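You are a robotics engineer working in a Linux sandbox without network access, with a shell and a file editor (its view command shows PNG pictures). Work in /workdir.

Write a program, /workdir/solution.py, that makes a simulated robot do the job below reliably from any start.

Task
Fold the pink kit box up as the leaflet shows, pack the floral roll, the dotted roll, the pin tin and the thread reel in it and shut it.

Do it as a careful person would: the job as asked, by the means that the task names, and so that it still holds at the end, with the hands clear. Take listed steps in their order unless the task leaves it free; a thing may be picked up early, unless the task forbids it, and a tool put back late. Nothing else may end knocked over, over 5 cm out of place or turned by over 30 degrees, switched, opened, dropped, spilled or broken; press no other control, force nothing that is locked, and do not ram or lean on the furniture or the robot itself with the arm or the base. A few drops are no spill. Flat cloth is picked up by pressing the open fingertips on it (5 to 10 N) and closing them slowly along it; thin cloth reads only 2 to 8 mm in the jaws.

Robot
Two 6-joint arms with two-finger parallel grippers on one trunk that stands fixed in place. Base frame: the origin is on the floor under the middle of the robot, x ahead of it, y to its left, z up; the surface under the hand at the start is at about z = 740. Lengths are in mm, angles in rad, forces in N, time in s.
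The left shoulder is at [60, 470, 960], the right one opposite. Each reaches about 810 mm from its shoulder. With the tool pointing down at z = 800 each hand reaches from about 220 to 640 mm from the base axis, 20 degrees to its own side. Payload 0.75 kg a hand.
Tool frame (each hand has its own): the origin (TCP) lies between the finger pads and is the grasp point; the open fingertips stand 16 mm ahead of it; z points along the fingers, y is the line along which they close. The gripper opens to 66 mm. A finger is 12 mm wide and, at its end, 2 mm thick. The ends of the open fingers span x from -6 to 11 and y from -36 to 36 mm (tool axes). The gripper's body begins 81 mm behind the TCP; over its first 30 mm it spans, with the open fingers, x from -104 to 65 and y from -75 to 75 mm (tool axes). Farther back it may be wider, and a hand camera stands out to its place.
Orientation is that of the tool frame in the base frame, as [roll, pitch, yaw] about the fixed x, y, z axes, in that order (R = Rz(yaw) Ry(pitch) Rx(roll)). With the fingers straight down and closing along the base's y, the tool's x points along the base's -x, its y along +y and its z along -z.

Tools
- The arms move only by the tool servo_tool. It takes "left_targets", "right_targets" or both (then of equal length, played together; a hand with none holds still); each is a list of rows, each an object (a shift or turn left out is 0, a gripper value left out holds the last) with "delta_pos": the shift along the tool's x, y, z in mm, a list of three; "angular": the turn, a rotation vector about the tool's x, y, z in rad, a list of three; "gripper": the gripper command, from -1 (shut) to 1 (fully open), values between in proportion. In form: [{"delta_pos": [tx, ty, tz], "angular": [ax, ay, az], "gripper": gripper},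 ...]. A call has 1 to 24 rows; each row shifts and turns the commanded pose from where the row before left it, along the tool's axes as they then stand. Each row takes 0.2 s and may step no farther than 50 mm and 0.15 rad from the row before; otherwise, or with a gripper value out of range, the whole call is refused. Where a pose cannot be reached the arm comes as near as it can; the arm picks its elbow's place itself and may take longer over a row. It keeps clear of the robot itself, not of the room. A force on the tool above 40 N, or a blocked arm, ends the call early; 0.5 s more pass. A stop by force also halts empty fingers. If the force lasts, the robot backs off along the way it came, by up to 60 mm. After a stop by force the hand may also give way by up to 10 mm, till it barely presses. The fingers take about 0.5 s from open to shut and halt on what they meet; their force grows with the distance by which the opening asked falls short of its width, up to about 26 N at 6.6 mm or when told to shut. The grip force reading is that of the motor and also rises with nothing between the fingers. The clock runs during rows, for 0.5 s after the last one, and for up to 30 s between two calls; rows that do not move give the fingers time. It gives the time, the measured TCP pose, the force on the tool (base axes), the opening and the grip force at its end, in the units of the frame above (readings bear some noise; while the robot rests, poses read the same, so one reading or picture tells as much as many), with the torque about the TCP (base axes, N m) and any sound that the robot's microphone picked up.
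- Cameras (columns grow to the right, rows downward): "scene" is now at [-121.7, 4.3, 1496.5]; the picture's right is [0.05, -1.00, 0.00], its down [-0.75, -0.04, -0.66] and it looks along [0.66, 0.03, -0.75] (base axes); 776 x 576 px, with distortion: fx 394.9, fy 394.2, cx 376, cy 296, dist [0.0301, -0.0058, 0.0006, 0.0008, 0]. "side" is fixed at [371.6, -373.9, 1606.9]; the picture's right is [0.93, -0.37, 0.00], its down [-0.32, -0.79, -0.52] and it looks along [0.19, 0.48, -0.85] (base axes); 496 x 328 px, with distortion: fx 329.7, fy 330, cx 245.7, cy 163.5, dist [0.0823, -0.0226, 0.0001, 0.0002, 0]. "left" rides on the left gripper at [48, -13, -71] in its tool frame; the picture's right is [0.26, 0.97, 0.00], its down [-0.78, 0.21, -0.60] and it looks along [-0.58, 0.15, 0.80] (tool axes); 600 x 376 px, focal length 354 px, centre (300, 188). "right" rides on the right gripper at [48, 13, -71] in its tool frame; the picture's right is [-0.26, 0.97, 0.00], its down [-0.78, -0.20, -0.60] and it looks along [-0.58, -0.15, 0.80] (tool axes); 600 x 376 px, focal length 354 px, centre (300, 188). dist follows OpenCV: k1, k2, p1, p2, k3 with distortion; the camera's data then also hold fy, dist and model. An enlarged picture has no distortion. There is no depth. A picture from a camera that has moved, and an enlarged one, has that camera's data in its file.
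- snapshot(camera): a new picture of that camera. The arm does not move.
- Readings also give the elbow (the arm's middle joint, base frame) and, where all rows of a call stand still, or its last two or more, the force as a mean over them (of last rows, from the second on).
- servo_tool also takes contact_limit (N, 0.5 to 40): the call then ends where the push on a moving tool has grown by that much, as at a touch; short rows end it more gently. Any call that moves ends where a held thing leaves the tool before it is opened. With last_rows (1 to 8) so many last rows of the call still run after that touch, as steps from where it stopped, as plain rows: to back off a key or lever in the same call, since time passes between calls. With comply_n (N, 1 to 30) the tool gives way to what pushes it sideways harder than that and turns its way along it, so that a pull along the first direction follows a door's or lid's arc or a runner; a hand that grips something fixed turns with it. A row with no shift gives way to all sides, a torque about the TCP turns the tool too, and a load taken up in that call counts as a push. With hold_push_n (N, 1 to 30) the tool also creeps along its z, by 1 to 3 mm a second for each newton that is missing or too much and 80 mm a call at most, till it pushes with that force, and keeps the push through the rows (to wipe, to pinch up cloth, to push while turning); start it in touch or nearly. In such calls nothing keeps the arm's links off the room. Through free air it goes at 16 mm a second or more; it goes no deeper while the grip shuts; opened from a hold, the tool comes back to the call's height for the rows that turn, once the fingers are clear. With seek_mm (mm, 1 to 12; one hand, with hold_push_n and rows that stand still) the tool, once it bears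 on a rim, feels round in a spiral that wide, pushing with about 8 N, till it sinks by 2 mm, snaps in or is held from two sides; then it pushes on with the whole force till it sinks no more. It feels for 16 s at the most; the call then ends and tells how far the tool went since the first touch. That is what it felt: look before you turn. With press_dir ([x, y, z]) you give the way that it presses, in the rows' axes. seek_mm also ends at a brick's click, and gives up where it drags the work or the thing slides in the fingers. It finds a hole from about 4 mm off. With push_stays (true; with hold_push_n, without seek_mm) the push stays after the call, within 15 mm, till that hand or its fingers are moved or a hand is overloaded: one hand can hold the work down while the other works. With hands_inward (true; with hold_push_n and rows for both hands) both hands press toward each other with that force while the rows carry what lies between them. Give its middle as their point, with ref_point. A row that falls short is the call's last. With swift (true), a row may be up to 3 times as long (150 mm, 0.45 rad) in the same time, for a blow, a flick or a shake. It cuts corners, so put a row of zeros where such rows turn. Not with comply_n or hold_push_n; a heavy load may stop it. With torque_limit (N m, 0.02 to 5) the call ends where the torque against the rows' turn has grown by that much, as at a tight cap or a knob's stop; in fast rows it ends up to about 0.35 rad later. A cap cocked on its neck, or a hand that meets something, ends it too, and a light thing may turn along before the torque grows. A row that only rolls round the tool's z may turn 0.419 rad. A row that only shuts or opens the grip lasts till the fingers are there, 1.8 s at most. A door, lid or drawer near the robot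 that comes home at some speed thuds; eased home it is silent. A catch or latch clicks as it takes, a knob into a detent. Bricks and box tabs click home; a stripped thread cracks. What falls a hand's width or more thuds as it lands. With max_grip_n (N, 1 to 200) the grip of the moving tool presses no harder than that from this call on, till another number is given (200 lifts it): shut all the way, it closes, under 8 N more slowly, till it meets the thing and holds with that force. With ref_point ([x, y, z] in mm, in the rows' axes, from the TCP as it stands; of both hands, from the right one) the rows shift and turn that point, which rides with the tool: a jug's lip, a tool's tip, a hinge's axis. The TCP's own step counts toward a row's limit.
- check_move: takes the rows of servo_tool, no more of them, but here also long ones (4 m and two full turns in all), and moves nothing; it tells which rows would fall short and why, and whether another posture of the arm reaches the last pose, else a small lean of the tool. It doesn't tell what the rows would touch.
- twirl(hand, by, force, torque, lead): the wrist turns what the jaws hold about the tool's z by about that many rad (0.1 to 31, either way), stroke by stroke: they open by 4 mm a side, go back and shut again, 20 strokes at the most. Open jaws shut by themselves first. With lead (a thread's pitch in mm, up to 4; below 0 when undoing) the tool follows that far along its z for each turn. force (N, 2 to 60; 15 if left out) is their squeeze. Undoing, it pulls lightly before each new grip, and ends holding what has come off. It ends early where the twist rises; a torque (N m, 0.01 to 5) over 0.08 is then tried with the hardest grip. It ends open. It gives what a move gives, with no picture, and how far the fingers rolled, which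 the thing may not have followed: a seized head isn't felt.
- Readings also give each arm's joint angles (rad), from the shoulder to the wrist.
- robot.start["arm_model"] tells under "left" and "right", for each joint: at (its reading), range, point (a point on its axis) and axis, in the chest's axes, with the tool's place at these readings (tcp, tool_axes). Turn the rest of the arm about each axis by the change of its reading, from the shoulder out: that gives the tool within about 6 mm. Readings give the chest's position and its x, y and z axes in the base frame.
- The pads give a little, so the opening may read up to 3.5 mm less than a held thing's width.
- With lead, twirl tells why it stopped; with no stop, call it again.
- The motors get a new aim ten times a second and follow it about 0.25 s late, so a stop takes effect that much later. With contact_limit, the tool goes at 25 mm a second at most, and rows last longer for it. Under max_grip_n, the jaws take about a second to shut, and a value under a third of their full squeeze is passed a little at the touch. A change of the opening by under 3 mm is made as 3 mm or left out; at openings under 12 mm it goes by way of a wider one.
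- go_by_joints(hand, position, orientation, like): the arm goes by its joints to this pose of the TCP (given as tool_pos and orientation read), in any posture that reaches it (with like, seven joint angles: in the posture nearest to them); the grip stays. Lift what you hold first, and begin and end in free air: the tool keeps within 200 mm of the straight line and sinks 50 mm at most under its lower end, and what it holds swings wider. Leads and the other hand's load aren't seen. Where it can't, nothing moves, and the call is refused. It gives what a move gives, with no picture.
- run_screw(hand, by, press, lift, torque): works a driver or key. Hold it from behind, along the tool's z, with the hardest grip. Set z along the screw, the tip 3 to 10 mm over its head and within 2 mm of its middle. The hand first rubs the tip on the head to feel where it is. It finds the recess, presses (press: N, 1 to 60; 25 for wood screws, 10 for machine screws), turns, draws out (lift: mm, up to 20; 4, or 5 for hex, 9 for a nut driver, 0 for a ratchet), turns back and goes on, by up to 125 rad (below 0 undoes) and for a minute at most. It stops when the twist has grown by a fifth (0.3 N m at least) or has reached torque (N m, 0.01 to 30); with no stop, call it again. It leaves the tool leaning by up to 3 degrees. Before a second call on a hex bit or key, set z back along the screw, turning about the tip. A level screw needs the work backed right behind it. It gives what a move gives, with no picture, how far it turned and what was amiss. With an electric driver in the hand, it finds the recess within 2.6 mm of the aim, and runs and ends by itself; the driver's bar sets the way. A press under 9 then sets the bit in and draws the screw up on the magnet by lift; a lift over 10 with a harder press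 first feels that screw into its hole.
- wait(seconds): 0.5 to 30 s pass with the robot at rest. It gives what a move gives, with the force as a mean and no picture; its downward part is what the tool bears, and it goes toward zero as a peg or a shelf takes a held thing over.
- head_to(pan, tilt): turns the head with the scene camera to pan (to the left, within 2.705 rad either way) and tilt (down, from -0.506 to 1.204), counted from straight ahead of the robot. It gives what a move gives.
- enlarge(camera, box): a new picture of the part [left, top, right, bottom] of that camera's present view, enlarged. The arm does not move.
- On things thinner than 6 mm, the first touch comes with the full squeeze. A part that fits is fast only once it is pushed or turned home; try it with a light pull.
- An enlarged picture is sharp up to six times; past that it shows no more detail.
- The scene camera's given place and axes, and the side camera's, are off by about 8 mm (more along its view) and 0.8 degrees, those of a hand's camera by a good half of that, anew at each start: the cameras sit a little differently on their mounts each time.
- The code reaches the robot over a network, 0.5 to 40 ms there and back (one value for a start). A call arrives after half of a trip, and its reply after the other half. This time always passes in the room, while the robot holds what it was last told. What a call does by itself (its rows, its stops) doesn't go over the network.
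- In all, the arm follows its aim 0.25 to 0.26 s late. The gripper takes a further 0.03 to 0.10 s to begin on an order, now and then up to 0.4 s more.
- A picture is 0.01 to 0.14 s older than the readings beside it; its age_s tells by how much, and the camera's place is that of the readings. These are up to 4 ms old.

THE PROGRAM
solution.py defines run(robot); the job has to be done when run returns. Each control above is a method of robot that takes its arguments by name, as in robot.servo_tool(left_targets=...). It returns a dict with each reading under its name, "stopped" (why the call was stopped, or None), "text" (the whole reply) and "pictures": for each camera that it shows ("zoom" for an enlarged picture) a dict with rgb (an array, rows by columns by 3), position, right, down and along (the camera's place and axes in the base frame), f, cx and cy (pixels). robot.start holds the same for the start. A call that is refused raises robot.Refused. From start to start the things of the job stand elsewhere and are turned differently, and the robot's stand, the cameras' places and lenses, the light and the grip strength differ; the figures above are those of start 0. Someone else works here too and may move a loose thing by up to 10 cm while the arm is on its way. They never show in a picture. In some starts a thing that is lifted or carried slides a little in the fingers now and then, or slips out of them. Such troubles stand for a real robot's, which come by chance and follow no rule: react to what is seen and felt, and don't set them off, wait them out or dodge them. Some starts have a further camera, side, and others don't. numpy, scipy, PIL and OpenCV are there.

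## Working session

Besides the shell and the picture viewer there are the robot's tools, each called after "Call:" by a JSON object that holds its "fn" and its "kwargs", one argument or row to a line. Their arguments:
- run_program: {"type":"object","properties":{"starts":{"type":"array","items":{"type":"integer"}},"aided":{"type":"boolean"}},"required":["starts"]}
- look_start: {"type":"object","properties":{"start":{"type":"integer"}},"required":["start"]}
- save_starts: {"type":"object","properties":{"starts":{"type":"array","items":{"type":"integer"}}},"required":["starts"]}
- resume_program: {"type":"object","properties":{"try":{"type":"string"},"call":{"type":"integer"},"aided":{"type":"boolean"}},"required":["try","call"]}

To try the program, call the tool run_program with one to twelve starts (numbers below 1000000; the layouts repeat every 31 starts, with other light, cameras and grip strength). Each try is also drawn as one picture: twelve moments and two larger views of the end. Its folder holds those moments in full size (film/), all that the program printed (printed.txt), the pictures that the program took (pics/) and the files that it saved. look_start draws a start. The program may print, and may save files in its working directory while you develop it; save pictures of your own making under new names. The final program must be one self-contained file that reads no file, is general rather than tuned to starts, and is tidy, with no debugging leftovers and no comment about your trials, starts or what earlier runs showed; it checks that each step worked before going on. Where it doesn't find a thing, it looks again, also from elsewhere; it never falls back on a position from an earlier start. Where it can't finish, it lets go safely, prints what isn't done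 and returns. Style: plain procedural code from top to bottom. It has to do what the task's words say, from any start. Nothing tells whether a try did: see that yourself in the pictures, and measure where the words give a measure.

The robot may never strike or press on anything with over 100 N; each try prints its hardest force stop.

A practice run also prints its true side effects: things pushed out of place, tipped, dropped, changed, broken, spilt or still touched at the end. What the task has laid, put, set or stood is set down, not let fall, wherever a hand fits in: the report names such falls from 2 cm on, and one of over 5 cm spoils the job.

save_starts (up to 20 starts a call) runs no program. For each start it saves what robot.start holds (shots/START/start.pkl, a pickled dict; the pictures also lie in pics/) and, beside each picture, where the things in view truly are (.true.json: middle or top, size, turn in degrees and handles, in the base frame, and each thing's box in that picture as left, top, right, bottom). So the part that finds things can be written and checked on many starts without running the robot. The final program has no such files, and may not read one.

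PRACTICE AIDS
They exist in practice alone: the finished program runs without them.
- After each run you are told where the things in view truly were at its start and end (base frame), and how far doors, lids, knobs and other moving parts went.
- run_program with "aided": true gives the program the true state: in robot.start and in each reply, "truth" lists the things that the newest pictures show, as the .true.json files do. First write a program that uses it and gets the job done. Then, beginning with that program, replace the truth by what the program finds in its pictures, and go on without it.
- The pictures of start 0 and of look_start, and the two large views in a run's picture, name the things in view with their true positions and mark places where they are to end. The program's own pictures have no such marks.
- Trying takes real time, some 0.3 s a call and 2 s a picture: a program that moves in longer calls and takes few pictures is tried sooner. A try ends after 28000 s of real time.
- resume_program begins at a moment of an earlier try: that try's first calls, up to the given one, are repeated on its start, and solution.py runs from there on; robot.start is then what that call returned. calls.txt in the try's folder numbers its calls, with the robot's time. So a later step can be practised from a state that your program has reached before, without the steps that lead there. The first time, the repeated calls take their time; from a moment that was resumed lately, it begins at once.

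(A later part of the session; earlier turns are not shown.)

View /workdir/runs/074_start16/film.png

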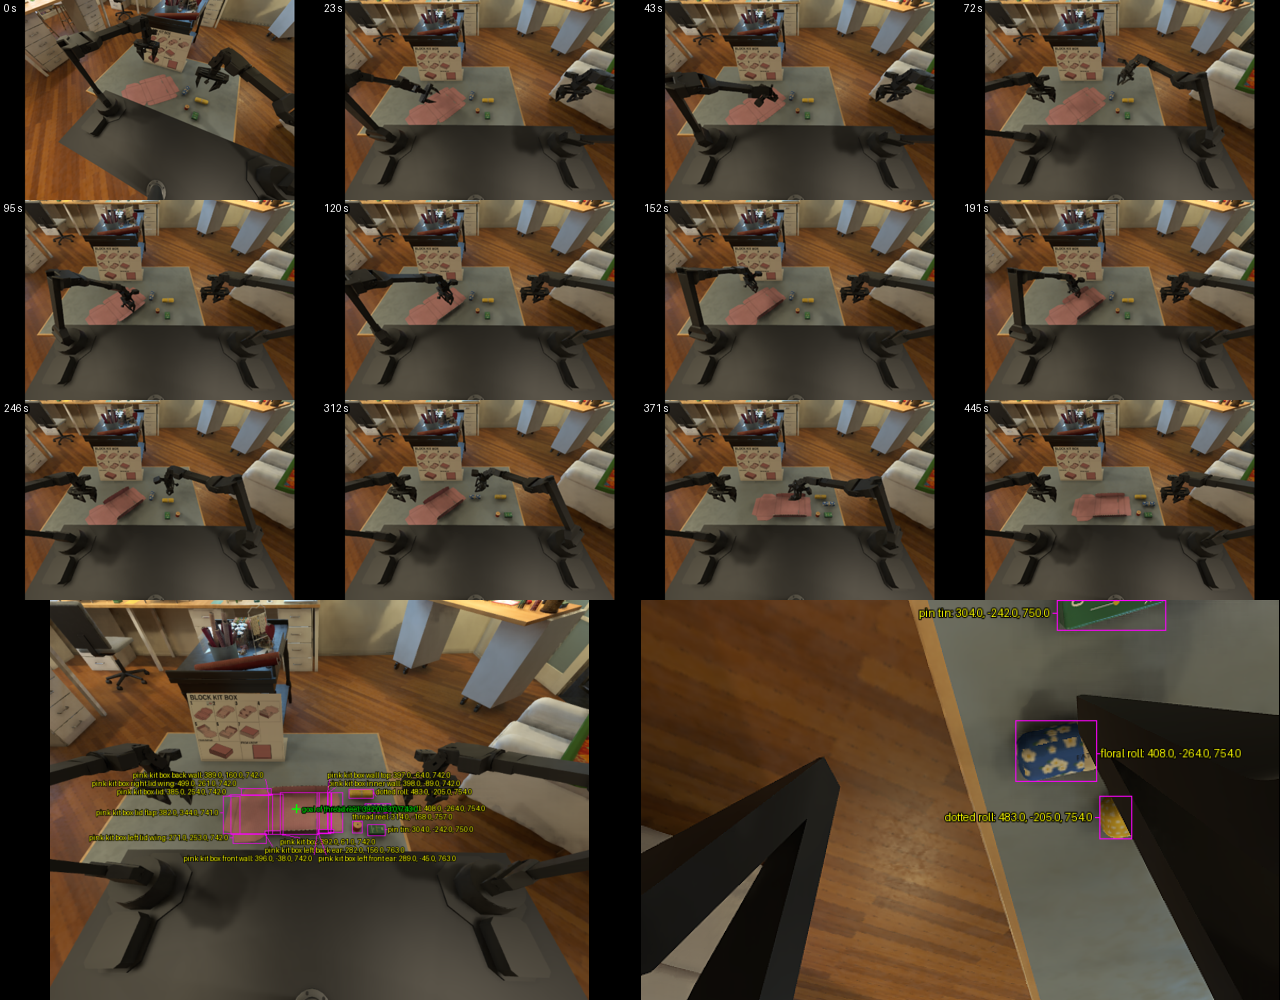

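```bash
cd /workdir; ls; wc -l src/*.py; ls -d */ | head -50
```

```text
dev
geo.py
lg.sh
m.png
pics
rect.py
runs
shots
solution.py
src
start0
summ.py
v.sh
   407 src/a_core.py
   127 src/b_box.py
  1875 src/built.py
   329 src/c_see.py
   255 src/d_things.py
    77 src/dry.py
   291 src/e_fold.py
     5 src/ed.py
   240 src/f_two.py
   124 src/g_lid.py
     9 src/ld.py
    11 src/mk.py
    13 src/o1.py
    11 src/o2.py
    11 src/o3.py
    17 src/o4.py
    18 src/o5.py
     6 src/t1.py
    42 src/x1.py
    42 src/x2.py
    64 src/x3.py
    10 src/x4.py
    17 src/x5.py
    34 src/y_run.py
    67 src/z_dbg.py
  4102 total
dev/
pics/
runs/
shots/
src/
start0/
```

```bash
cd /workdir/src; cat a_core.py b_box.py
```

```text
"""Fold the pink kit box, pack the four things in it and shut it.

Lengths are in mm and forces in N. Joint angles and the box's yaw are in rad, all other angles in degrees.
The box's own axes are u (along its front) and v (from its front to its back)."""
import re
from types import SimpleNamespace

import cv2
import numpy as np
from scipy import ndimage as ndi
from scipy.linalg import block_diag
from scipy.optimize import least_squares
from scipy.spatial.transform import Rotation

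rad, deg = np.radians, np.degrees
S = SimpleNamespace()       # what is known of the robot and the room


class Unfinished(Exception):
    """A step of the job could not be done."""


class Stopped(Exception):
    """A motion did not go as planned."""


# ---------------------------------------------------------------- geometry

UP = np.array([0., 0., 1.])
TABLE = 740.


def rotv(w):
    return cv2.Rodrigues(np.asarray(w, float))[0]


def logv(R):
    return Rotation.from_matrix(R).as_rotvec()


def ry(a):
    c, s = np.cos(a), np.sin(a)
    return np.array([[c, 0, s], [0, 1, 0], [-s, 0, c]])


def rz(a):
    c, s = np.cos(a), np.sin(a)
    return np.array([[c, -s, 0], [s, c, 0], [0, 0, 1]])


def wrap(a):
    return (a + np.pi) % (2 * np.pi) - np.pi


def norm(v):
    return np.linalg.norm(v, axis=-1)


def heading(az):
    return np.array([np.cos(rad(az)), np.sin(rad(az)), 0])


def azimuth(v):
    return deg(np.arctan2(v[1], v[0]))


def down(yaw, tilt=0., toward=0.):
    """Fingers down, closing along the azimuth yaw + 90, then tipped to point toward an azimuth."""
    return rotv(rad(tilt) * heading(toward - 90)) @ rz(rad(yaw)) @ np.diag([-1., 1, -1])


def ramp(a, b, pace):
    return np.linspace(a, b, int(abs(b - a) / pace) + 2)[1:]


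def through(points, pace):
    """Fill in a list of parameter rows; pace is the largest change per row for each parameter."""
    points = np.array(points, float)
    rows = [points[0]]
        n = int(np.max(abs(b - a)[:len(pace)] / pace)) + 1
        rows += [a + (b - a) * k / n for k in range(1, n + 1)]
    return rows


# ---------------------------------------------------------------- the arms

HANDS = ('left', 'right')
SIGN = {'left': 1, 'right': -1}
UPPER, FORE, HAND, CRANK = 305.94, 300.0, 199.8, 0.1974
LIMITS = np.array([[-3.05, 3.05], [-1.81, 1.22], [0.035, 3.10], [-3.05, 3.05], [-1.83, 2.19], [-3.05, 3.05]])
GAIN = np.array([85, 250, 220, 45, 70, 20.])        # joint stiffness, N m / rad
PLATE_X, PLATE_Z = 180., 860.                       # front edge of the plate that carries the arms
TIP = np.array([2.5, 0, 16.])                       # between the fingertips, in the tool frame
NO_FORCE = np.zeros(6)
IMPOSSIBLE = 10.                                    # a cost from here on rules a choice out
HULL = np.array([[15, 76, -74], [-15, 76, -74], [15, -76, -74], [-15, -76, -74], [0, 76, -99], [0, -76, -99], [62, 0, -82],
                 [-105, 21, -115], [-105, -21, -115], [-80, 0, -96], [30, 0, -200], [-30, 0, -200], [0, 30, -200], [0, -30, -200]])
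PALM = np.array([[0, 55, -87, 27], [0, -55, -87, 27], [0, 0, -87, 30], [50, 0, -82, 22], [-82, 0, -117, 36], [-40, 0, -115, 30],
                 [0, 0, -120, 48], [0, 0, -165, 45], [0, 0, -205, 45]])

# The calibration vector: per hand six joint offsets and its camera's shift and turn, then those of the scene camera.
FIRST = {'left': 0, 'right': 12, 'scene': 24}
DOUBT = np.r_[([.03] * 6 + [3.5, 3.5, 8] + [.006] * 3) * 2, 6, 6, 12, [.01] * 3]


def other(h):
    return 'left' if h == 'right' else 'right'


def shoulder(h):
    return np.array([60., 470. * SIGN[h], 960.])


def offset(h):
    return S.cal[FIRST[h]:FIRST[h] + 6]


def links(h, q):
    """Tool position and rotation, elbow and wrist for the joint angles q."""
    F = rz(q[0]) @ ry(q[1] + q[2])
    R = F @ rz(q[3]) @ ry(q[4]) @ rz(q[5])
    elbow = shoulder(h) + UPPER * (rz(q[0]) @ ry(q[1] + CRANK))[:, 2]
    wrist = elbow + FORE * F[:, 2]
    return wrist + HAND * R[:, 2], R, elbow, wrist


def fk(h, q):
    return links(h, q)[:2]


def jacobian(h, q):
    p, R, e, w = links(h, q)
    s, A = shoulder(h), rz(q[0])
    F = A @ ry(q[1] + q[2])
    axes = np.array([UP, A[:, 1], A[:, 1], F[:, 2], (F @ rz(q[3]))[:, 1], R[:, 2]])
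    return np.c_[np.cross(axes, p - np.array([s, s, e, w, w, w])), axes].T


def ik(h, p, R, seed=None):
    """Joint angles for a pose: nearest to the seed, or with the wrist unwound."""
    d = p - HAND * R[:, 2] - shoulder(h)
    waist = np.arctan2(d[1], d[0])
    bend = np.arccos(np.clip((d @ d - UPPER ** 2 - FORE ** 2) / (2 * UPPER * FORE), -1, 0.995))
    lift = np.arctan2(np.hypot(d[0], d[1]), d[2]) - np.arctan2(FORE * np.sin(bend), UPPER + FORE * np.cos(bend))
    M = (rz(waist) @ ry(lift + bend)).T @ R
    w = np.array([np.arctan2(M[1, 2], M[0, 2]), np.arccos(np.clip(M[2, 2], -1, 1)), np.arctan2(M[2, 1], -M[2, 0])])
    if seed is not None:
        both = [seed[3:] + wrap(x - seed[3:]) for x in (w, w * [1, -1, 1] + [np.pi, 0, np.pi])]
        w = min(both, key=lambda x: np.abs(x - seed[3:]).sum())
    return np.r_[waist, lift - CRANK, bend + CRANK, w]


def strain(h, poses):
    """How awkward a run of poses is for an arm; impossible where it is out of reach or meets the plate or the leaflet."""
    q, worst = None, 0.
    front, right, left = S.leaflet
    for p, R in (x[:2] for x in poses):
        q = ik(h, p, R, q)
        reach = norm(p - HAND * R[:, 2] - shoulder(h))
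        x, y, z = (p + HULL @ R.T).T
        inside = max(np.minimum(PLATE_X - x, PLATE_Z + 15 - z).max(), np.min([x - front, y - right, left - y], 0).max(), reach - 597)
        beyond = max(np.max(LIMITS[:, 0] + .05 - q), np.max(q - LIMITS[:, 1] + .05), .12 - q[4], inside / 100)
        awkward = abs(q[5]) + max(0, reach - 560) / 20 + 5 * max(0, .3 - q[4], q[1] - LIMITS[1, 1] + .2)
        worst = max(worst, IMPOSSIBLE + beyond if beyond > 0 else awkward)
    return worst


def balls(h, q, width=0., fingers_only=False):
    """An arm as a set of balls: middle and radius."""
    p, R, e, w = links(h, q)
    hand = [[TIP[0], side * (width / 2 + 1 + .22 * s), TIP[2] - s, 7 + .33 * s] for s in (3, 13, 25, 40, 58) for side in (1, -1)]
    hand = np.array(hand) if fingers_only else np.vstack([hand, PALM])
    arm = [np.r_[a + (b - a) * t, 42] for a, b in ((w, e), (e, shoulder(h))) for t in np.linspace(.15, 1, 7) if not fingers_only]
    return np.vstack([np.c_[p + hand[:, :3] @ R.T, hand[:, 3]]] + arm)


def gap(h, poses):
    """The least room that a run of poses leaves to the other arm."""
    theirs = balls(other(h), S.aim[other(h)] + offset(other(h)), opening(other(h)))
    mine = np.vstack([balls(h, ik(h, *x[:2])) for x in poses])
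    return np.min(norm(mine[:, None, :3] - theirs[:, :3]) - mine[:, 3:] - theirs[:, 3])


def joints(h):
    """The six joint readings, made to agree with the finer reading of the tool's position."""
    s = -SIGN[h]
    q = np.array(S.r[h + '_joint angles'])[[0, 1, 3, 4, 5, 6]] * [s, 1, 1, s, 1, s]
    return q + np.linalg.pinv(jacobian(h, q)[:3]) @ (S.r[h + '_tool_pos'] - fk(h, q)[0])


def pose(h):
    """Where the tool is."""
    return fk(h, joints(h) + offset(h))


def aimed(h):
    """Where the tool was last meant to be."""
    return fk(h, S.aim[h] + offset(h))


def opening(h):
    return S.r[h + '_opening']


def lead(h, q, way, wrench):
    """How far the command must run ahead of soft joints, for friction, sag and a wanted wrench."""
    (p, R, e, w), J, s = links(h, q), jacobian(h, q), shoulder(h)
    pivots, sag = np.array([s, s, e, w, w, w]), np.zeros(6)
    for last, mass, at in ((1, .8, s + (e - s) * .65), (3, .9, (e + w) / 2), (5, .75, p + R @ [-15, 0, -115])):
        sag[:last + 1] += np.sum(J[3:].T * np.cross(at - pivots, [0, 0, -9.81e-3 * mass]), 1)[:last + 1]
    friction = way * ([5, 4, 7.5, 2.5, 1.8, 4.3] + abs(sag) * [0, 1.15, .2, 0, 0, 0])
    return (friction - sag * [0, 2.6, 3.4, 10, 12, 0] + [0, 0, 0, 0, 2, 0] + J.T @ wrench / GAIN) / 1000


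# ---------------------------------------------------------------- motion

def call(name, **arguments):
    try:
        reply = getattr(S.robot, name)(**arguments)
    except S.robot.Refused as refusal:
        debug('REFUSED', name, refusal)  #D
        raise Stopped(str(refusal))
    listen(name, reply)  #D
    if 'left_tool_pos' in reply:
        S.r = reply
    S.clicks += str(reply.get('heard')).count('click')
    return reply


def take_over(hands=HANDS):
    """Plan on from where the arms are, and make that their own commanded pose."""
    for h in hands:
        S.aim[h], S.cmd[h] = joints(h), joints(h)
        S.way[h], S.wrench[h], S.trim[h] = np.zeros(6), NO_FORCE, np.zeros(3)
        S.adrift.discard(h)
    for h in hands:
        q = S.aim[h] + lead(h, S.aim[h], S.way[h], NO_FORCE)
        p, R = fk(h, q)
        try:
            call('go_by_joints', hand=h, position=p.tolist(), orientation=Rotation.from_matrix(R).as_euler('xyz').tolist(),
                 like=list(S.r[h + '_joint angles']))
            S.cmd[h] = q
        except Stopped:
            pass


def step(p, R, wrench=NO_FORCE, width=None):
    """One row of a path: a tool pose, the wrench that the tool is to exert there, and the jaws' opening."""
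    return np.asarray(p, float), R, wrench, width


def touch(at, R, force=(0, 0, 0), width=None, tip=TIP):
    """The step that has a point of the tool at a place, exerting a force."""
    return step(at - R @ tip, R, np.r_[force, np.cross(R @ tip, force)], width)


def command(h, row):
    """The joint angles to command for a step."""
    p, R, wrench, _ = row
    q = ik(h, p, R, S.aim[h] + offset(h)) - offset(h)
    change = q - S.aim[h]
    if wrench.any():
        load = np.clip(jacobian(h, q).T @ wrench / 2000, -1, 1)
        S.way[h] = np.clip(load + change / .002, np.maximum(load, 0) - 1, np.minimum(load, 0) + 1)
    else:
        S.way[h] = np.clip(S.way[h] + change / 4e-4, -1, 1)
    S.aim[h], S.wrench[h] = q, wrench
    q = ik(h, p + S.trim[h], R, q + offset(h)) - offset(h)
    return q + lead(h, q, S.way[h], wrench)


def rows_for(paths, still):
    """The rows of servo_tool for a path of one hand or both, and the step that each row belongs to."""
    rows, steps = {h: [] for h in paths}, []
    for i in range(max(map(len, paths.values())) + still):
        wanted = {h: path[min(i, len(path) - 1)] for h, path in paths.items()}
        moves, parts = {}, 1
        for h in paths:
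            before, S.cmd[h] = S.cmd[h], command(h, wanted[h])
            (p0, R0), (p1, R1) = fk(h, before), fk(h, S.cmd[h])
            d, w = moves[h] = R0.T @ (p1 - p0), logv(R0.T @ R1)
            parts = max(parts, int(max(norm(d) / 49, norm(w) / .147, abs(S.cmd[h] - before).max() / .22)) + 1)
        steps += [i] * parts
        for h, (d, w) in moves.items():
            for k in range(parts):
                rows[h].append({'delta_pos': (rotv(-w * k / parts) @ d / parts).tolist(), 'angular': (w / parts).tolist()})
            if wanted[h][3] is not None:
                rows[h][-parts]['gripper'] = float(np.clip(wanted[h][3] / 33 - 1, -1, 1))
    return rows, steps


def play(paths, still=0, resumes=4, **options):
    """Run a path for one hand or both. Card that comes away from between the fingers is no reason to stop."""
    audit(paths)  #D
    loaded = any(S.wrench[h].any() for h in paths) or S.adrift & set(paths)
    rows, steps = rows_for(paths, still)
    for i in range(0, len(steps), 24):
        reply = call('servo_tool', **{h + '_targets': rows[h][i:i + 24] for h in rows}, **options)
        why = reply['stopped']
        if 'out of reach' in reply['text']:
            S.adrift |= set(rows)
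            why = why or ('the arm fell short' if i + 24 < len(steps) - still else None)
        if not why:
            continue
        debug('STOP', why)  #D
        rest, trims = {h: [step(*aimed(h), S.wrench[h])] for h in HANDS}, dict(S.trim)
        take_over()
        row = re.search(r'row (\d+)', why)
        if 'held thing' not in why or S.carrying or not row or not resumes:
            raise Stopped(why)
        done = steps[min(i + int(row[1]), len(steps) - 1)]
        rest.update({h: path[min(done, len(path) - 1):] for h, path in paths.items()})
        S.trim = trims
        return play(rest, still, resumes - 1, **options)
    for h in rows:
        (p, R), (p1, R1) = pose(h), aimed(h)
        if norm(p1 - p) > (12 if h in S.adrift and not loaded and not S.wrench[h].any() else 40) or norm(logv(R.T @ R1)) > .25:
            debug('ASTRAY', h, p, p1)  #D
            take_over()
            raise Stopped('the arm did not follow')


def line(a, b, pace=35., wrench=NO_FORCE):
    w = logv(a[1].T @ b[1])
    n = int(max(norm(b[0] - a[0]) / pace, norm(w) / .12)) + 1
    return [step(a[0] + (b[0] - a[0]) * t, a[1] @ rotv(w * t), wrench) for t in np.arange(1, n + 1) / n]


def go(h, goal, pace=35., still=0):
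    play({h: line(aimed(h), goal, pace)}, still)


def jaws(h, width, still=2, **options):
    play({h: [step(*aimed(h), S.wrench[h], width)]}, still, **options)


def route(h, goal, height, width):
    """A path up to a free height, across with the wrist unwinding, and down to the goal."""
    here, (p, R) = aimed(h), goal[:2]
    a, b = np.r_[here[0][:2], max(TABLE + height, here[0][2])], np.r_[p[:2], max(TABLE + height, p[2])]
    qa, qb = ik(h, a, here[1], S.aim[h] + offset(h)), ik(h, b, R)
    n = int(max(norm(b - a) / 42, norm((qb - qa)[3:]) / .135)) + 1
    across = [step(a + (b - a) * t, fk(h, qa + (qb - qa) * t)[1], width=width) for t in np.arange(1, n + 1) / n]
    return line(here, (a, here[1])) + across + line((b, R), (p, R), 30)


def travel(h, goal, height=110., width=None, still=0):
    take_over(S.adrift & {h})
    S.trim[h] = np.zeros(3)
    play({h: route(h, goal, height, width)}, still)


def trim(h):
    """Take up what the tool lacks of its aim in free air."""
    S.trim[h] = S.trim[h] + np.clip(aimed(h)[0] - pose(h)[0], -6, 6)


def raised(goal, rise):
    return goal[0] + rise * UP, goal[1]


def lift_off(h, rise=80, width=None):
    """Take the load off, open the jaws if told, and rise."""
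    p, R = aimed(h)
    unload = [step(p, R, S.wrench[h] * k) for k in (.6, .3, 0)] + [step(p, R, width=width)] * (3 if width else 0)
    play({h: unload + line((p, R), (p + rise * UP, R), 20)})


def back_off():
    """After a stop: each hand that is down at the work lets go and draws back."""
    S.carrying = False
    for h in HANDS:
        for _ in range(3):
            try:
                p, R = aimed(h)
                if p[2] < TABLE + 100:
                    play({h: [step(p, R, width=min(66, opening(h) + 18))]}, 2, max_grip_n=200)
                    go(h, (p - 25 * R[:, 2], R), 10)
                    go(h, (np.r_[(p - 25 * R[:, 2])[:2], TABLE + 125], R), 15)
                break
            except Stopped:
                pass


def attempt(action, *arguments):
    """Make a move, and back off if it is stopped. Tells whether it ran through."""
    try:
        action(*arguments)
        return True
    except Stopped:
        debug('FAILED', action.__name__, sys.exc_info()[1])  #D
        back_off()
        return False


def park(*hands, height=110.):
    """Put hands aside, out of each other's way and out of the scene camera's view."""
    take_over(S.adrift & set(hands or HANDS))
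    goals = {h: (np.array([310., 440. if h == 'left' else -330., 930.]), down(0)) for h in hands or HANDS}
    paths = {h: route(h, goal, height, 66) for h, goal in goals.items() if norm(aimed(h)[0] - goal[0]) > 15}
    for h in paths:
        S.trim[h] = np.zeros(3)
    if paths:
        play(paths)


# ---------------------------------------------------------------- the box

CARD = 3.
SIDES = ('left side', 'right side')


def mirrored(half):
    return half + [(-u, v) for u, v in half[::-1]]


def box_panels():
    """Each panel's parent, a point of its crease, its outward direction and its outline, all on the flat blank."""
    panels = {
        'base': (None, (0, 0), (0, 0), mirrored([(101.5, -76.5), (101.5, 76.5)])),
        'front wall': ('base', (0, -76.5), (0, -1), mirrored([(103, -76.5), (103, -121.5)])),
        'wall top': ('front wall', (0, -121.5), (0, -1), mirrored([(99.5, -121.5), (99.3, -128.4)])),
        'inner wall': ('wall top', (0, -128.4), (0, -1),
                       mirrored([(99.3, -128.4), (97, -172.3), (75, -172.3), (73, -175), (40, -175), (38, -172.3)])),
        'back wall': ('base', (0, 76.5), (0, 1), mirrored([(102.3, 76.5), (102.3, 121.4)])),
        'lid': ('back wall', (0, 121.4), (0, 1), mirrored([(98.7, 121.4), (98.7, 264.7)])),
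        'lid flap': ('lid', (0, 264.7), (0, 1), mirrored([(92.4, 264.7), (81, 301.5)]))}
    halves = {
        'side': ('base', (101.5, 0), (1, 0), [(101.5, -74.6), (147.2, -74.6), (147.2, 74.6), (101.5, 74.6)]),
        'front ear': ('side', (125, -73.2), (0, -1), [(105.7, -73.2), (105.7, -132.5), (135.7, -132.5), (145.6, -112.5), (145.6, -73.2)]),
        'back ear': ('side', (125, 73.2), (0, 1), [(105.7, 73.2), (105.7, 126), (135.7, 126), (145.6, 106.5), (145.6, 73.2)]),
        'lid wing': ('lid', (97.3, 207), (1, 0), [(97.3, 130), (105, 131), (120, 144.5), (135, 169), (135, 245), (97.3, 259)])}
    for half, s in (('left ', -1), ('right ', 1)):
        for name, (parent, pivot, out, outline) in halves.items():
            flipped = [(s * u, v) for u, v in [pivot, out] + outline]
            panels[half + name] = (half + parent if parent == 'side' else parent, flipped[0], flipped[1], flipped[2:])
    return panels


PANELS = box_panels()
NAMES = list(PANELS)


def lineage(name):
    """A panel and those that it hangs on."""
    return [name] + lineage(PANELS[name][0]) if name else []


CARRIES = np.array([[name in lineage(child) for child in NAMES] for name in NAMES])


def placed(name, angles=None, box=None):
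    """Rotation and shift that take a panel from the flat blank (z = 0 in the card's middle) to where it is."""
    parent, pivot, out, _ = PANELS[name]
    if parent is None:
        box = S.box if box is None else box
        return rz(box[2]), np.array([box[0], box[1], TABLE + CARD / 2])
    R, t = placed(parent, angles, box)
    turn, pivot = rotv(rad((angles or {}).get(name, S.ang[name])) * np.array([out[1], -out[0], 0.])), np.r_[pivot, 0.]
    return R @ turn, t + R @ (pivot - turn @ pivot)


def outlines(angles=None, box=None):
    """The corners of each panel, where they are."""
    frames = [placed(name, angles, box) for name in NAMES]
    return [t + np.array(PANELS[name][3]) @ R[:, :2].T for name, (R, t) in zip(NAMES, frames)]


def along(u, v, z=0.):
    """A direction given in the box's axes."""
    return rz(S.box[2]) @ [u, v, z]


def spot(u, v, z=0.):
    """A point given in the box's axes, z above the table."""
    return np.r_[S.box[:2], TABLE] + along(u, v, z)


def blank_map():
    """Which panel lies where on the flat blank, counted from 1, at four cells to the mm."""
    cells = np.zeros((2000, 1280), 'uint8')
    slots = [[(s * 38, -67.5), (s * 75, -67.5), (s * 75, -72), (s * 38, -72)] for s in (1, -1)]
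    for k, outline in list(enumerate((x[3] for x in PANELS.values()), 1)) + [(0, slot) for slot in slots]:
        cv2.fillPoly(cells, [np.round((np.array(outline) + [160, 185]) * 4).astype('i4')], k)
    return cells


BLANK = blank_map()


def panel_at(points):
    cell = np.clip((points + [160, 185]) * 4 + .5, 0, [1279, 1999]).astype(int)
    return BLANK[cell[..., 1], cell[..., 0]]


def rim_points():
    """Points round both faces of all panels: their panel, place and outward direction, and whether the card is cut there."""
    rows = []
    for k, (_, _, _, outline) in enumerate(PANELS.values()):
        outline = np.array(outline, float)
        turning = np.sign(cv2.contourArea(outline.astype('f4'), True))
        for a, b in zip(outline, np.roll(outline, -1, 0)):
            length = norm(b - a)
            u, v = (b - a) / length
            for s in np.linspace(2.5, length - 2.5, int(length / 4.5)):
                rows += [[k, a[0] + s * u, a[1] + s * v, z, turning * v, -turning * u, 0] for z in (CARD / 2, -CARD / 2)]
    rows = np.array(rows)
    return SimpleNamespace(panel=rows[:, 0].astype(int), place=rows[:, 1:4], out=rows[:, 4:],
                           cut=panel_at(rows[:, 1:3] + 1.5 * rows[:, 4:6]) == 0)


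RIM = rim_points()


def rim_now(frames):
    """Where the rim points are, their outward directions, and the normals of their faces."""
    R, t = np.array([x[0] for x in frames])[RIM.panel], np.array([x[1] for x in frames])[RIM.panel]
    return t + np.einsum('nij,nj->ni', R, RIM.place), np.einsum('nij,nj->ni', R, RIM.out), R[:, :, 2] * np.sign(RIM.place[:, 2:])


def cast(eye, rays, frames):
    """For each ray, the panel that it meets first (-1 for none), and whether that is pink there and not a cut edge."""
    depth, panel, pink = np.full(len(rays), np.inf), np.full(len(rays), -1), np.zeros(len(rays), bool)
    for k, (R, t) in enumerate(frames):
        e, d = (eye - t) @ R, rays @ R
        s = (np.copysign(CARD / 2, e[2]) * np.array([[1], [0], [-1]]) - e[2]) / (d[:, 2] + 1e-9)
        cells = panel_at(e[:2] + s[..., None] * d[:, :2])
        first = np.where((cells == k + 1) & (s > 0), s, np.inf).min(0)
        nearer = first < depth
        depth[nearer], panel[nearer], pink[nearer] = first[nearer], k, cells[0, nearer] > 0
    return panel, pink
```

```bash
cd /workdir/src; cat c_see.py
```

```text
# ---------------------------------------------------------------- pictures

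def axes_of(picture):
    u, _, v = np.linalg.svd(np.stack([picture['right'], picture['down'], picture['along']], 1))
    return u @ v


def view_of(picture, camera):
    """A picture with its colours measured against the table's grey, and the arms as they stood."""
    rgb = cv2.GaussianBlur(picture['rgb'].astype('f4'), (0, 0), .8) + 4
    red, blue = np.log(rgb[..., 0] / rgb[..., 1]), np.log(rgb[..., 2] / rgb[..., 1])
    grey = (abs(red - .02) < .15) & (abs(blue + .15) < .2) & (rgb[..., 1] > 65)
    tint = (np.median(red[grey]), np.median(blue[grey])) if grey.mean() > .03 else (.01, -.15)
    red, blue = red - tint[0], blue - tint[1]
    return SimpleNamespace(
        camera=camera, q=joints(camera) if camera in HANDS else None, p=np.array(picture['position'], float), R=axes_of(picture),
        focal=np.array([picture['f'], picture.get('fy') or picture['f']]), centre=np.array([picture['cx'], picture['cy']]),
        size=np.array(red.shape[::-1]), red=red, blue=blue, light=rgb.max(2), flush=rgb[..., 0] - np.exp(tint[0]) * rgb[..., 1],
        pink=np.clip((red - .12) / .16, 0, 1).astype('f4') * (red < .85) * (blue > -.24),
        arms=np.vstack([balls(h, joints(h) + offset(h), opening(h), h == camera) for h in HANDS]))


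def eye(view, cal=None):
    """Where a picture was really taken from."""
    x = (S.cal if cal is None else cal)[FIRST[view.camera]:]
    if view.camera == 'scene':
        return view.p + view.R @ x[:3], view.R @ rotv(x[3:6])
    (p, R), (seat, axes) = fk(view.camera, view.q + x[:6]), S.seat[view.camera]
    return p + R @ (seat + axes @ x[6:9]), R @ axes @ rotv(x[9:12])


def project(view, points, at=None):
    p, R = at or eye(view)
    seen = (points - p) @ R
    return seen[..., :2] / np.maximum(seen[..., 2:], 1) * view.focal + view.centre


def rays_of(view, pixels, at=None):
    return np.c_[(pixels - view.centre) / view.focal, np.ones(len(pixels))] @ (at or eye(view))[1].T


def sample(image, pixels):
    return ndi.map_coordinates(image, [pixels[..., 1], pixels[..., 0]], order=1, mode='nearest')


def in_frame(view, pixels):
    return ((pixels > 5) & (pixels < view.size - 6)).all(-1)


def hidden(p, points, arms):
    """Which points the arms or their plate hide from an eye at p."""
    length = norm(points - p)
    ahead = (points - p) / length[:, None] @ (arms[:, :3] - p).T
    covered = (ahead > 0) & (ahead < length[:, None]) & (norm(arms[:, :3] - p) ** 2 - ahead ** 2 < (arms[:, 3] + 2) ** 2)
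    share = (p[2] - PLATE_Z) / (p[2] - points[:, 2])
    return covered.any(1) | (share > 0) & (p[0] + share * (points[:, 0] - p[0]) < PLATE_X + 8)


def hand_view(h):
    return view_of(call('snapshot', camera=h)['pictures'][h], h)


def scene_view(points, margin=25):
    """An enlarged picture of the scene camera that takes in the points."""
    pixels, spare = project(S.scene, points), margin * S.scene.focal[0] / 850
    low, high = np.maximum(pixels.min(0) - spare, 0), np.minimum(pixels.max(0) + spare, S.scene.size - 1)
    return view_of(call('enlarge', camera='scene', box=[int(x) for x in (*low, *high)])['pictures']['zoom'], 'scene')


GRID = np.stack(np.meshgrid(np.arange(0, 1000, 3.), np.arange(-750, 950, 3.), [TABLE], indexing='ij'), -1)[:, :, 0]


def overview():
    return scene_view(np.array([[x, y, TABLE] for x in (220, 880) for y in (-570, 740)]), 0)


def from_above(view, *images):
    """Where on the table's grid a picture shows something, and images of it laid on that grid."""
    pixels = project(view, GRID)
    shown = in_frame(view, pixels)
    shown[shown] = ~hidden(eye(view)[0], GRID[shown], view.arms)
    return [shown] + [sample(image, pixels) for image in images]


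def largest(mask):
    labels, count = ndi.label(mask)
    return labels == 1 + np.argmax(np.bincount(labels.ravel())[1:]) if count else mask


def find_room(view):
    """The table's near and right edges, and the foot of the leaflet."""
    shown, red, blue, pink = from_above(view, view.red, view.blue, view.pink)
    x, y = GRID[..., 0], GRID[..., 1]
    grey = shown & (abs(red) < .12) & (abs(blue) < .12)
    table = ndi.binary_fill_holes(largest(ndi.binary_opening(grey | shown & (pink > .5) & (x < 680), iterations=2)))
    if table.sum() < 30000:
        raise Unfinished('the table could not be seen')
    S.near = np.median(np.where(table, x, 1e4).min(0)[abs(y[0] - 100) < 300])
    S.right = np.percentile(np.where(table, y, 1e4).min(1)[abs(x[:, 0] - 480) < 130], 25)
    warm = ndi.binary_opening(shown & (red - blue > .15) & (x < 895) & (abs(y - S.right - 590) < 550), iterations=2)
    paper = ndi.binary_propagation(warm & (x > 885), mask=warm)
    if paper.sum() > 300:
        foot = paper & (x < x[paper].min() + 80)
        S.leaflet = x[paper].min() - 5, y[foot].min() - 15, y[foot].max() + 15


# ---------------------------------------------------------------- measuring the box

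def locate_box(view, yaws):
    """Search the whole table for the box's outline, as it is folded now."""
    shown, pink = from_above(view, view.pink)
    evidence = np.pad(np.where(shown, 2 * pink - 1, 0).astype('f4'), 110)
    p, best = eye(view)[0], (-np.inf, None)
    for yaw in yaws:
        shape = np.zeros((221, 221), 'f4')
        for corners in outlines(box=np.r_[S.box[:2], yaw]):
            flat = p[:2] + (corners[:, :2] - p[:2]) * (p[2] - TABLE) / (p[2] - corners[:, 2:])
            cv2.fillPoly(shape, [np.round((flat - S.box[:2]) / 3 + 110)[:, ::-1].astype('i4')], 1)
        match = cv2.matchTemplate(evidence, 2 * shape - .5 * ndi.grey_dilation(shape, 9), cv2.TM_CCORR)
        best = max(best, (match.max(), (*GRID.reshape(-1, 3)[match.argmax(), :2], yaw)))
    S.box = np.array(best[1])


def match_rim(view, at, frames, reach, usable):
    """Rim points at which pink should end in a picture; for those where it does within reach, the pixel and its normal."""
    points, out, face = rim_now(frames)
    pixels = project(view, points, at)
    tangent = project(view, points + np.cross(face, out), at) - pixels
    normal = tangent[:, ::-1] * [1, -1] / (norm(tangent)[:, None] + 1e-9)
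    normal *= np.sign(np.sum(normal * (project(view, points + out, at) - pixels), 1))[:, None]
    due = np.flatnonzero(usable & in_frame(view, pixels) & (np.sum((at[0] - points) * face, 1) > .1 * norm(at[0] - points)))
    due = due[~hidden(at[0], points[due], view.arms)]
    apart = max(1.5, round(reach / 6))
    panel, inner = cast(at[0], rays_of(view, pixels[due] - apart * normal[due], at), frames)
    outer = cast(at[0], rays_of(view, pixels[due] + (apart + .5) * normal[due], at), frames)[1]
    due = due[(panel == RIM.panel[due]) & inner & ~outer]
    steps = np.arange(-reach - 1, reach + 1.1, .5)
    across = lambda shift: pixels[due, None] + normal[due, None] * (steps + shift)[:, None]
    flush = cv2.GaussianBlur(view.flush, (0, 0), apart / 2) if apart > 2 else view.flush
    before = sample(flush, across(-apart))
    drop = before - sample(flush, across(apart))
    edge = (drop > np.maximum(5, .4 * before)) & (sample(view.pink, across(-apart - 1)) > .5) & in_frame(view, across(0))
    edge = edge[:, 1:-1] & (drop[:, 1:-1] >= np.maximum(drop[:, :-2], drop[:, 2:]))
    shift = steps[1:-1][np.argmin(np.where(edge, abs(steps[1:-1]), np.inf), 1)]
    found = edge.any(1)
    return len(due), due[found], (pixels[due] + normal[due] * shift[:, None])[found], normal[due[found]]


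def rim_misfit(view, at, frames, index, pixels, normal):
    """How far rim points lie off their edges in a picture, and how that changes with the camera, the box and its creases."""
    points = rim_now(frames)[0][index]
    arm = points - at[0]
    seen = arm @ at[1]
    pull = normal * view.focal / seen[:, 2:]
    pull = np.c_[pull, -np.sum(pull * seen[:, :2], 1) / seen[:, 2]] @ at[1].T
    creases = []
    for (R, t), (_, pivot, out, _), carried in zip(frames, PANELS.values(), CARRIES):
        swing = np.cross(R @ [out[1], -out[0], 0], points - t - R[:, :2] @ pivot)
        creases.append(rad(1) * carried[RIM.panel[index]] * np.sum(pull * swing, 1))
    by_box = np.c_[pull[:, :2], np.cross(points - frames[0][1], pull)[:, 2], np.transpose(creases)]
    return np.sum((project(view, points, at) - pixels) * normal, 1), np.c_[-pull, np.cross(pull, arm)], by_box


def camera_slopes(view):
    """How a camera's place and turn change with the calibration."""
    p, R = eye(view)
    nudged = [eye(view, S.cal + nudge) for nudge in np.diag(DOUBT / 1000)]
    return np.array([np.r_[p1 - p, logv(R1 @ R.T)] for p1, R1 in nudged]).T / (DOUBT / 1000)


def adopt(x):
    S.cal, S.box, S.ang = x[:30].copy(), x[30:33].copy(), dict(zip(NAMES, x[33:]))


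def fit_box(views, reaches, unsure=()):
    """Fit the calibration, the box's place and its creases to the edges in some pictures.

    Gives for each picture the share of due edges that agree, and what is then known of the calibration."""
    start = np.r_[S.cal, S.box, [S.ang[name] for name in NAMES], np.zeros(6 * len(views))]
    slack = [6 if name in S.bent else .2 for name in NAMES]
    wobble = [([.3] * 3 + [.0004] * 3 if view.camera == 'scene' else [.5] * 3 + [.0015] * 3) for view in views]
    prior = block_diag(S.knowledge, np.diag(np.r_[30, 30, .2, slack, np.ravel(wobble)] ** -2.))
    usable = ~CARRIES[[NAMES.index(name) for name in unsure]].any(0)[RIM.panel]
    x, own = start.copy(), [slice(33 + len(NAMES) + 6 * k, 39 + len(NAMES) + 6 * k) for k in range(len(views))]
    for reach in reaches:
        slopes, matches = [camera_slopes(view) for view in views], {}
        for _ in range(4):
            frames, weights, pull, shares = [placed(name) for name in NAMES], prior.copy(), prior @ (x - start), []
            for k, view in enumerate(views):
                p, R = eye(view)
                at = p + x[own[k]][:3], rotv(x[own[k]][3:]) @ R
                if k not in matches:
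                    matches[k] = match_rim(view, at, frames, reach, usable)
                due, index, pixels, normal = matches[k]
                misfit, by_camera, by_box = rim_misfit(view, at, frames, index, pixels, normal)
                J = np.zeros((len(index), len(x)))
                J[:, :30], J[:, 30:own[0].start], J[:, own[k]] = by_camera @ slopes[k], by_box, by_camera
                scale = max(1, reach / 4)
                weight = np.where(RIM.cut[index], .3, .08) / (scale ** 2 + misfit ** 2)
                weights += J.T @ (J * weight[:, None])
                pull += J.T @ (weight * misfit)
                shares.append(np.sum(abs(misfit) < 1.8) / max(due, 25))
            x -= np.linalg.solve(weights, pull)
            adopt(x)
    return shares, np.linalg.inv(np.linalg.inv(weights)[:30, :30])


def search_crease(views, name, low, high):
    """The angle of a crease, out of a range, at which the box looks most like the pictures."""
    angles = np.arange(low, high + 1, 2.)
    moving = CARRIES[NAMES.index(name)][RIM.panel]
    swept = np.vstack([rim_now([placed(x, {name: a}) for x in NAMES])[0][moving] for a in angles[::4]])
    chance = np.random.default_rng(0)
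    points = chance.choice(swept, 3000) + chance.normal(0, 3, (3000, 3))
    score = np.zeros(len(angles))
    for view in views:
        p, pixels = eye(view)[0], project(view, points)
        pixels = pixels[in_frame(view, pixels) & ~hidden(p, points, view.arms)]
        evidence, rays = 2 * sample(view.pink, pixels) - 1, rays_of(view, pixels)
        score += [evidence @ cast(p, rays, [placed(x, {name: a}) for x in NAMES])[1] for a in angles]
    return angles[np.argmax(score - .05 * abs(angles - S.ang[name]))]


def read_box(views, moved, reaches):
    """Update what is known of the box from pictures, of which the first must agree well; others may be left out."""
    before = np.r_[S.cal, S.box, [S.ang[name] for name in NAMES]]
    if moved:
        fit_box(views[:1], (20, 10, 4), moved)
        S.cal = before[:30].copy()
        for name in list(moved) * min(2, len(moved)):
            S.ang[name] = search_crease(views, name, *moved[name])
    shares, knowledge = fit_box(views, reaches)
    debug('   shares', np.round(shares, 2) * 100)  #D
    if min(shares) > .45:
        S.knowledge = knowledge
        return True
    adopt(before)
    worst = int(np.argmin(shares))
    return worst > 0 and read_box(views[:worst] + views[worst + 1:], moved, reaches)


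def look(moved=None, hands=(), reaches=(12, 6, 3)):
    """Measure the box anew. moved gives the creases that may have changed much, each with its range."""
    moved = moved or {}
    S.bent |= set(moved)
    for failures in range(3):
        corners = [x for name in moved for a in moved[name] for x in outlines({name: a})] + outlines()
        views = [scene_view(np.vstack(corners))] + [hand_view(h) for h in hands]
        record(views, moved, reaches)  #D
        if read_box(views, moved, reaches):
            compare(moved)  #D
            return views
        debug('LOOK FAILED', failures)  #D
        if failures:
            back_off()
            park()
        locate_box(overview(), S.box[2] + rad(np.arange(-48, 49, 4)))
        moved = {**{name: (max(0, S.ang[name] - 40), S.ang[name] + 40) for name in NAMES if name in S.bent and failures}, **moved}
    raise Unfinished('the box could not be made out')


# ---------------------------------------------------------------- calibration

def fit_fingers(h, views):
    """Tie a hand's camera to its fingertips, whose outline is what stays dark in all its pictures."""
    light = np.max([view.light for view in views], 0)
    level = (np.median(light[:200, 150:450]) + np.median(light[300:, np.r_[:60, -60:0]])) / 2
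    dark = ndi.binary_fill_holes(largest(np.pad(light < level, ((0, 1), (1, 1)), constant_values=True)))[:-1, 1:-1]
    distance = ndi.distance_transform_edt(~dark) - ndi.distance_transform_edt(dark) + np.where(dark, .5, -.5)
    back, across = np.linspace(2, 20, 6)[:, None], np.linspace(.15, .85, 5)[:, None]
    finger = np.vstack([[7.3, 35.55, 16] + back * [.25, .29, -1], [-2.35, 33, 16] + across * [9.65, 0, 0],
                        [-2.35, 33, 16] + back * [-.26, .05, -1]])
    outline, (seat, axes), i = np.vstack([finger, finger * [1, -1, 1]]), S.seat[h], FIRST[h] + 6
    root = np.linalg.cholesky(S.knowledge).T
    def misfit(y):
        x = S.cal + y * DOUBT
        pixels = project(views[0], outline, (seat + axes @ x[i:i + 3], axes @ rotv(x[i + 3:i + 6])))
        return np.r_[sample(distance, pixels) / 1.5, root @ (y * DOUBT)]
    best = least_squares(misfit, np.zeros(30), loss='soft_l1', f_scale=2)
    debug('   fingers', h, np.abs(best.fun[:len(outline)]).mean())  #D
    if np.abs(best.fun[:len(outline)]).mean() < 1:
        J = best.jac[:len(outline)] / DOUBT
        S.cal, S.knowledge = S.cal + best.x * DOUBT, S.knowledge + J.T @ J


def viewpoints(h, target, count):
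    """Poses from which a hand's camera has a good look at a point: turned as differently as can be, in the order of their roll."""
    (seat, axes), chance, found = S.seat[h], np.random.default_rng(count), []
    for _ in range(2500):
        R, distance = down(chance.uniform(-180, 180), chance.uniform(0, 45), chance.uniform(0, 360)), chance.uniform(190, 480)
        sight = R @ (axes[:, 2] - .17 * axes[:, 1])
        p = target + np.r_[chance.uniform(-40, 40, 2), 0] - sight * distance - R @ seat
        if p[2] > TABLE + 105 and sight[2] < -.45 and strain(h, [(p, R)]) < 2.3:
            found.append((distance - 250 * sight[2] ** 2, p, R, ik(h, p, R)[3:]))
    found, chosen = [x for x in sorted(found, key=lambda x: x[0])[:70] if gap(h, [x[1:3]]) > 60], []
    while found and len(chosen) < count:
        chosen.append(max(found, key=lambda x: min([norm((x[3] - y[3]) * [1.5, 1.5, 1]) for y in chosen] or [0])))
    return [x[1:3] for x in sorted(chosen, key=lambda x: x[3][2])]


def calibrate(h, count, first=False):
    """Look at the box from several sides, to learn how an arm and the cameras really stand."""
    views, target = [], spot(0, 50)
    if first:
        target = min((spot(0, v) for v in (-60, 50, 170)), key=lambda at: abs(norm(at - shoulder(h)) - 480))
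    for goal in viewpoints(h, target, count):
        if attempt(travel, h, goal, 110, 66, 2):
            views += look(hands=[h], reaches=(64, 32, 16, 8, 3) if first and len(views) < 3 else (20, 8, 3))[1:]
    if first and len(views) > 2:
        fit_fingers(h, views)
    park(h)


def survey():
    """Find the table, the leaflet and the flat blank, and calibrate on the blank."""
    call('head_to', pan=0., tilt=.95)
    play({h: route(h, (np.array([290., 520. * SIGN[h], 960.]), down(0)), 180, 66) for h in HANDS})
    S.scene = view_of(call('snapshot', camera='scene')['pictures']['scene'], 'scene')
    view = overview()
    keep('overview', view)  #D
    find_room(view)
    locate_box(view, rad(np.arange(-180, 180, 4)))
    look(reaches=(24, 12, 6, 3))
    calibrate('left', 6, True)
    calibrate('right', 4, True)
    find_room(view)
    debug('room', S.near, S.right, S.leaflet)  #D
```

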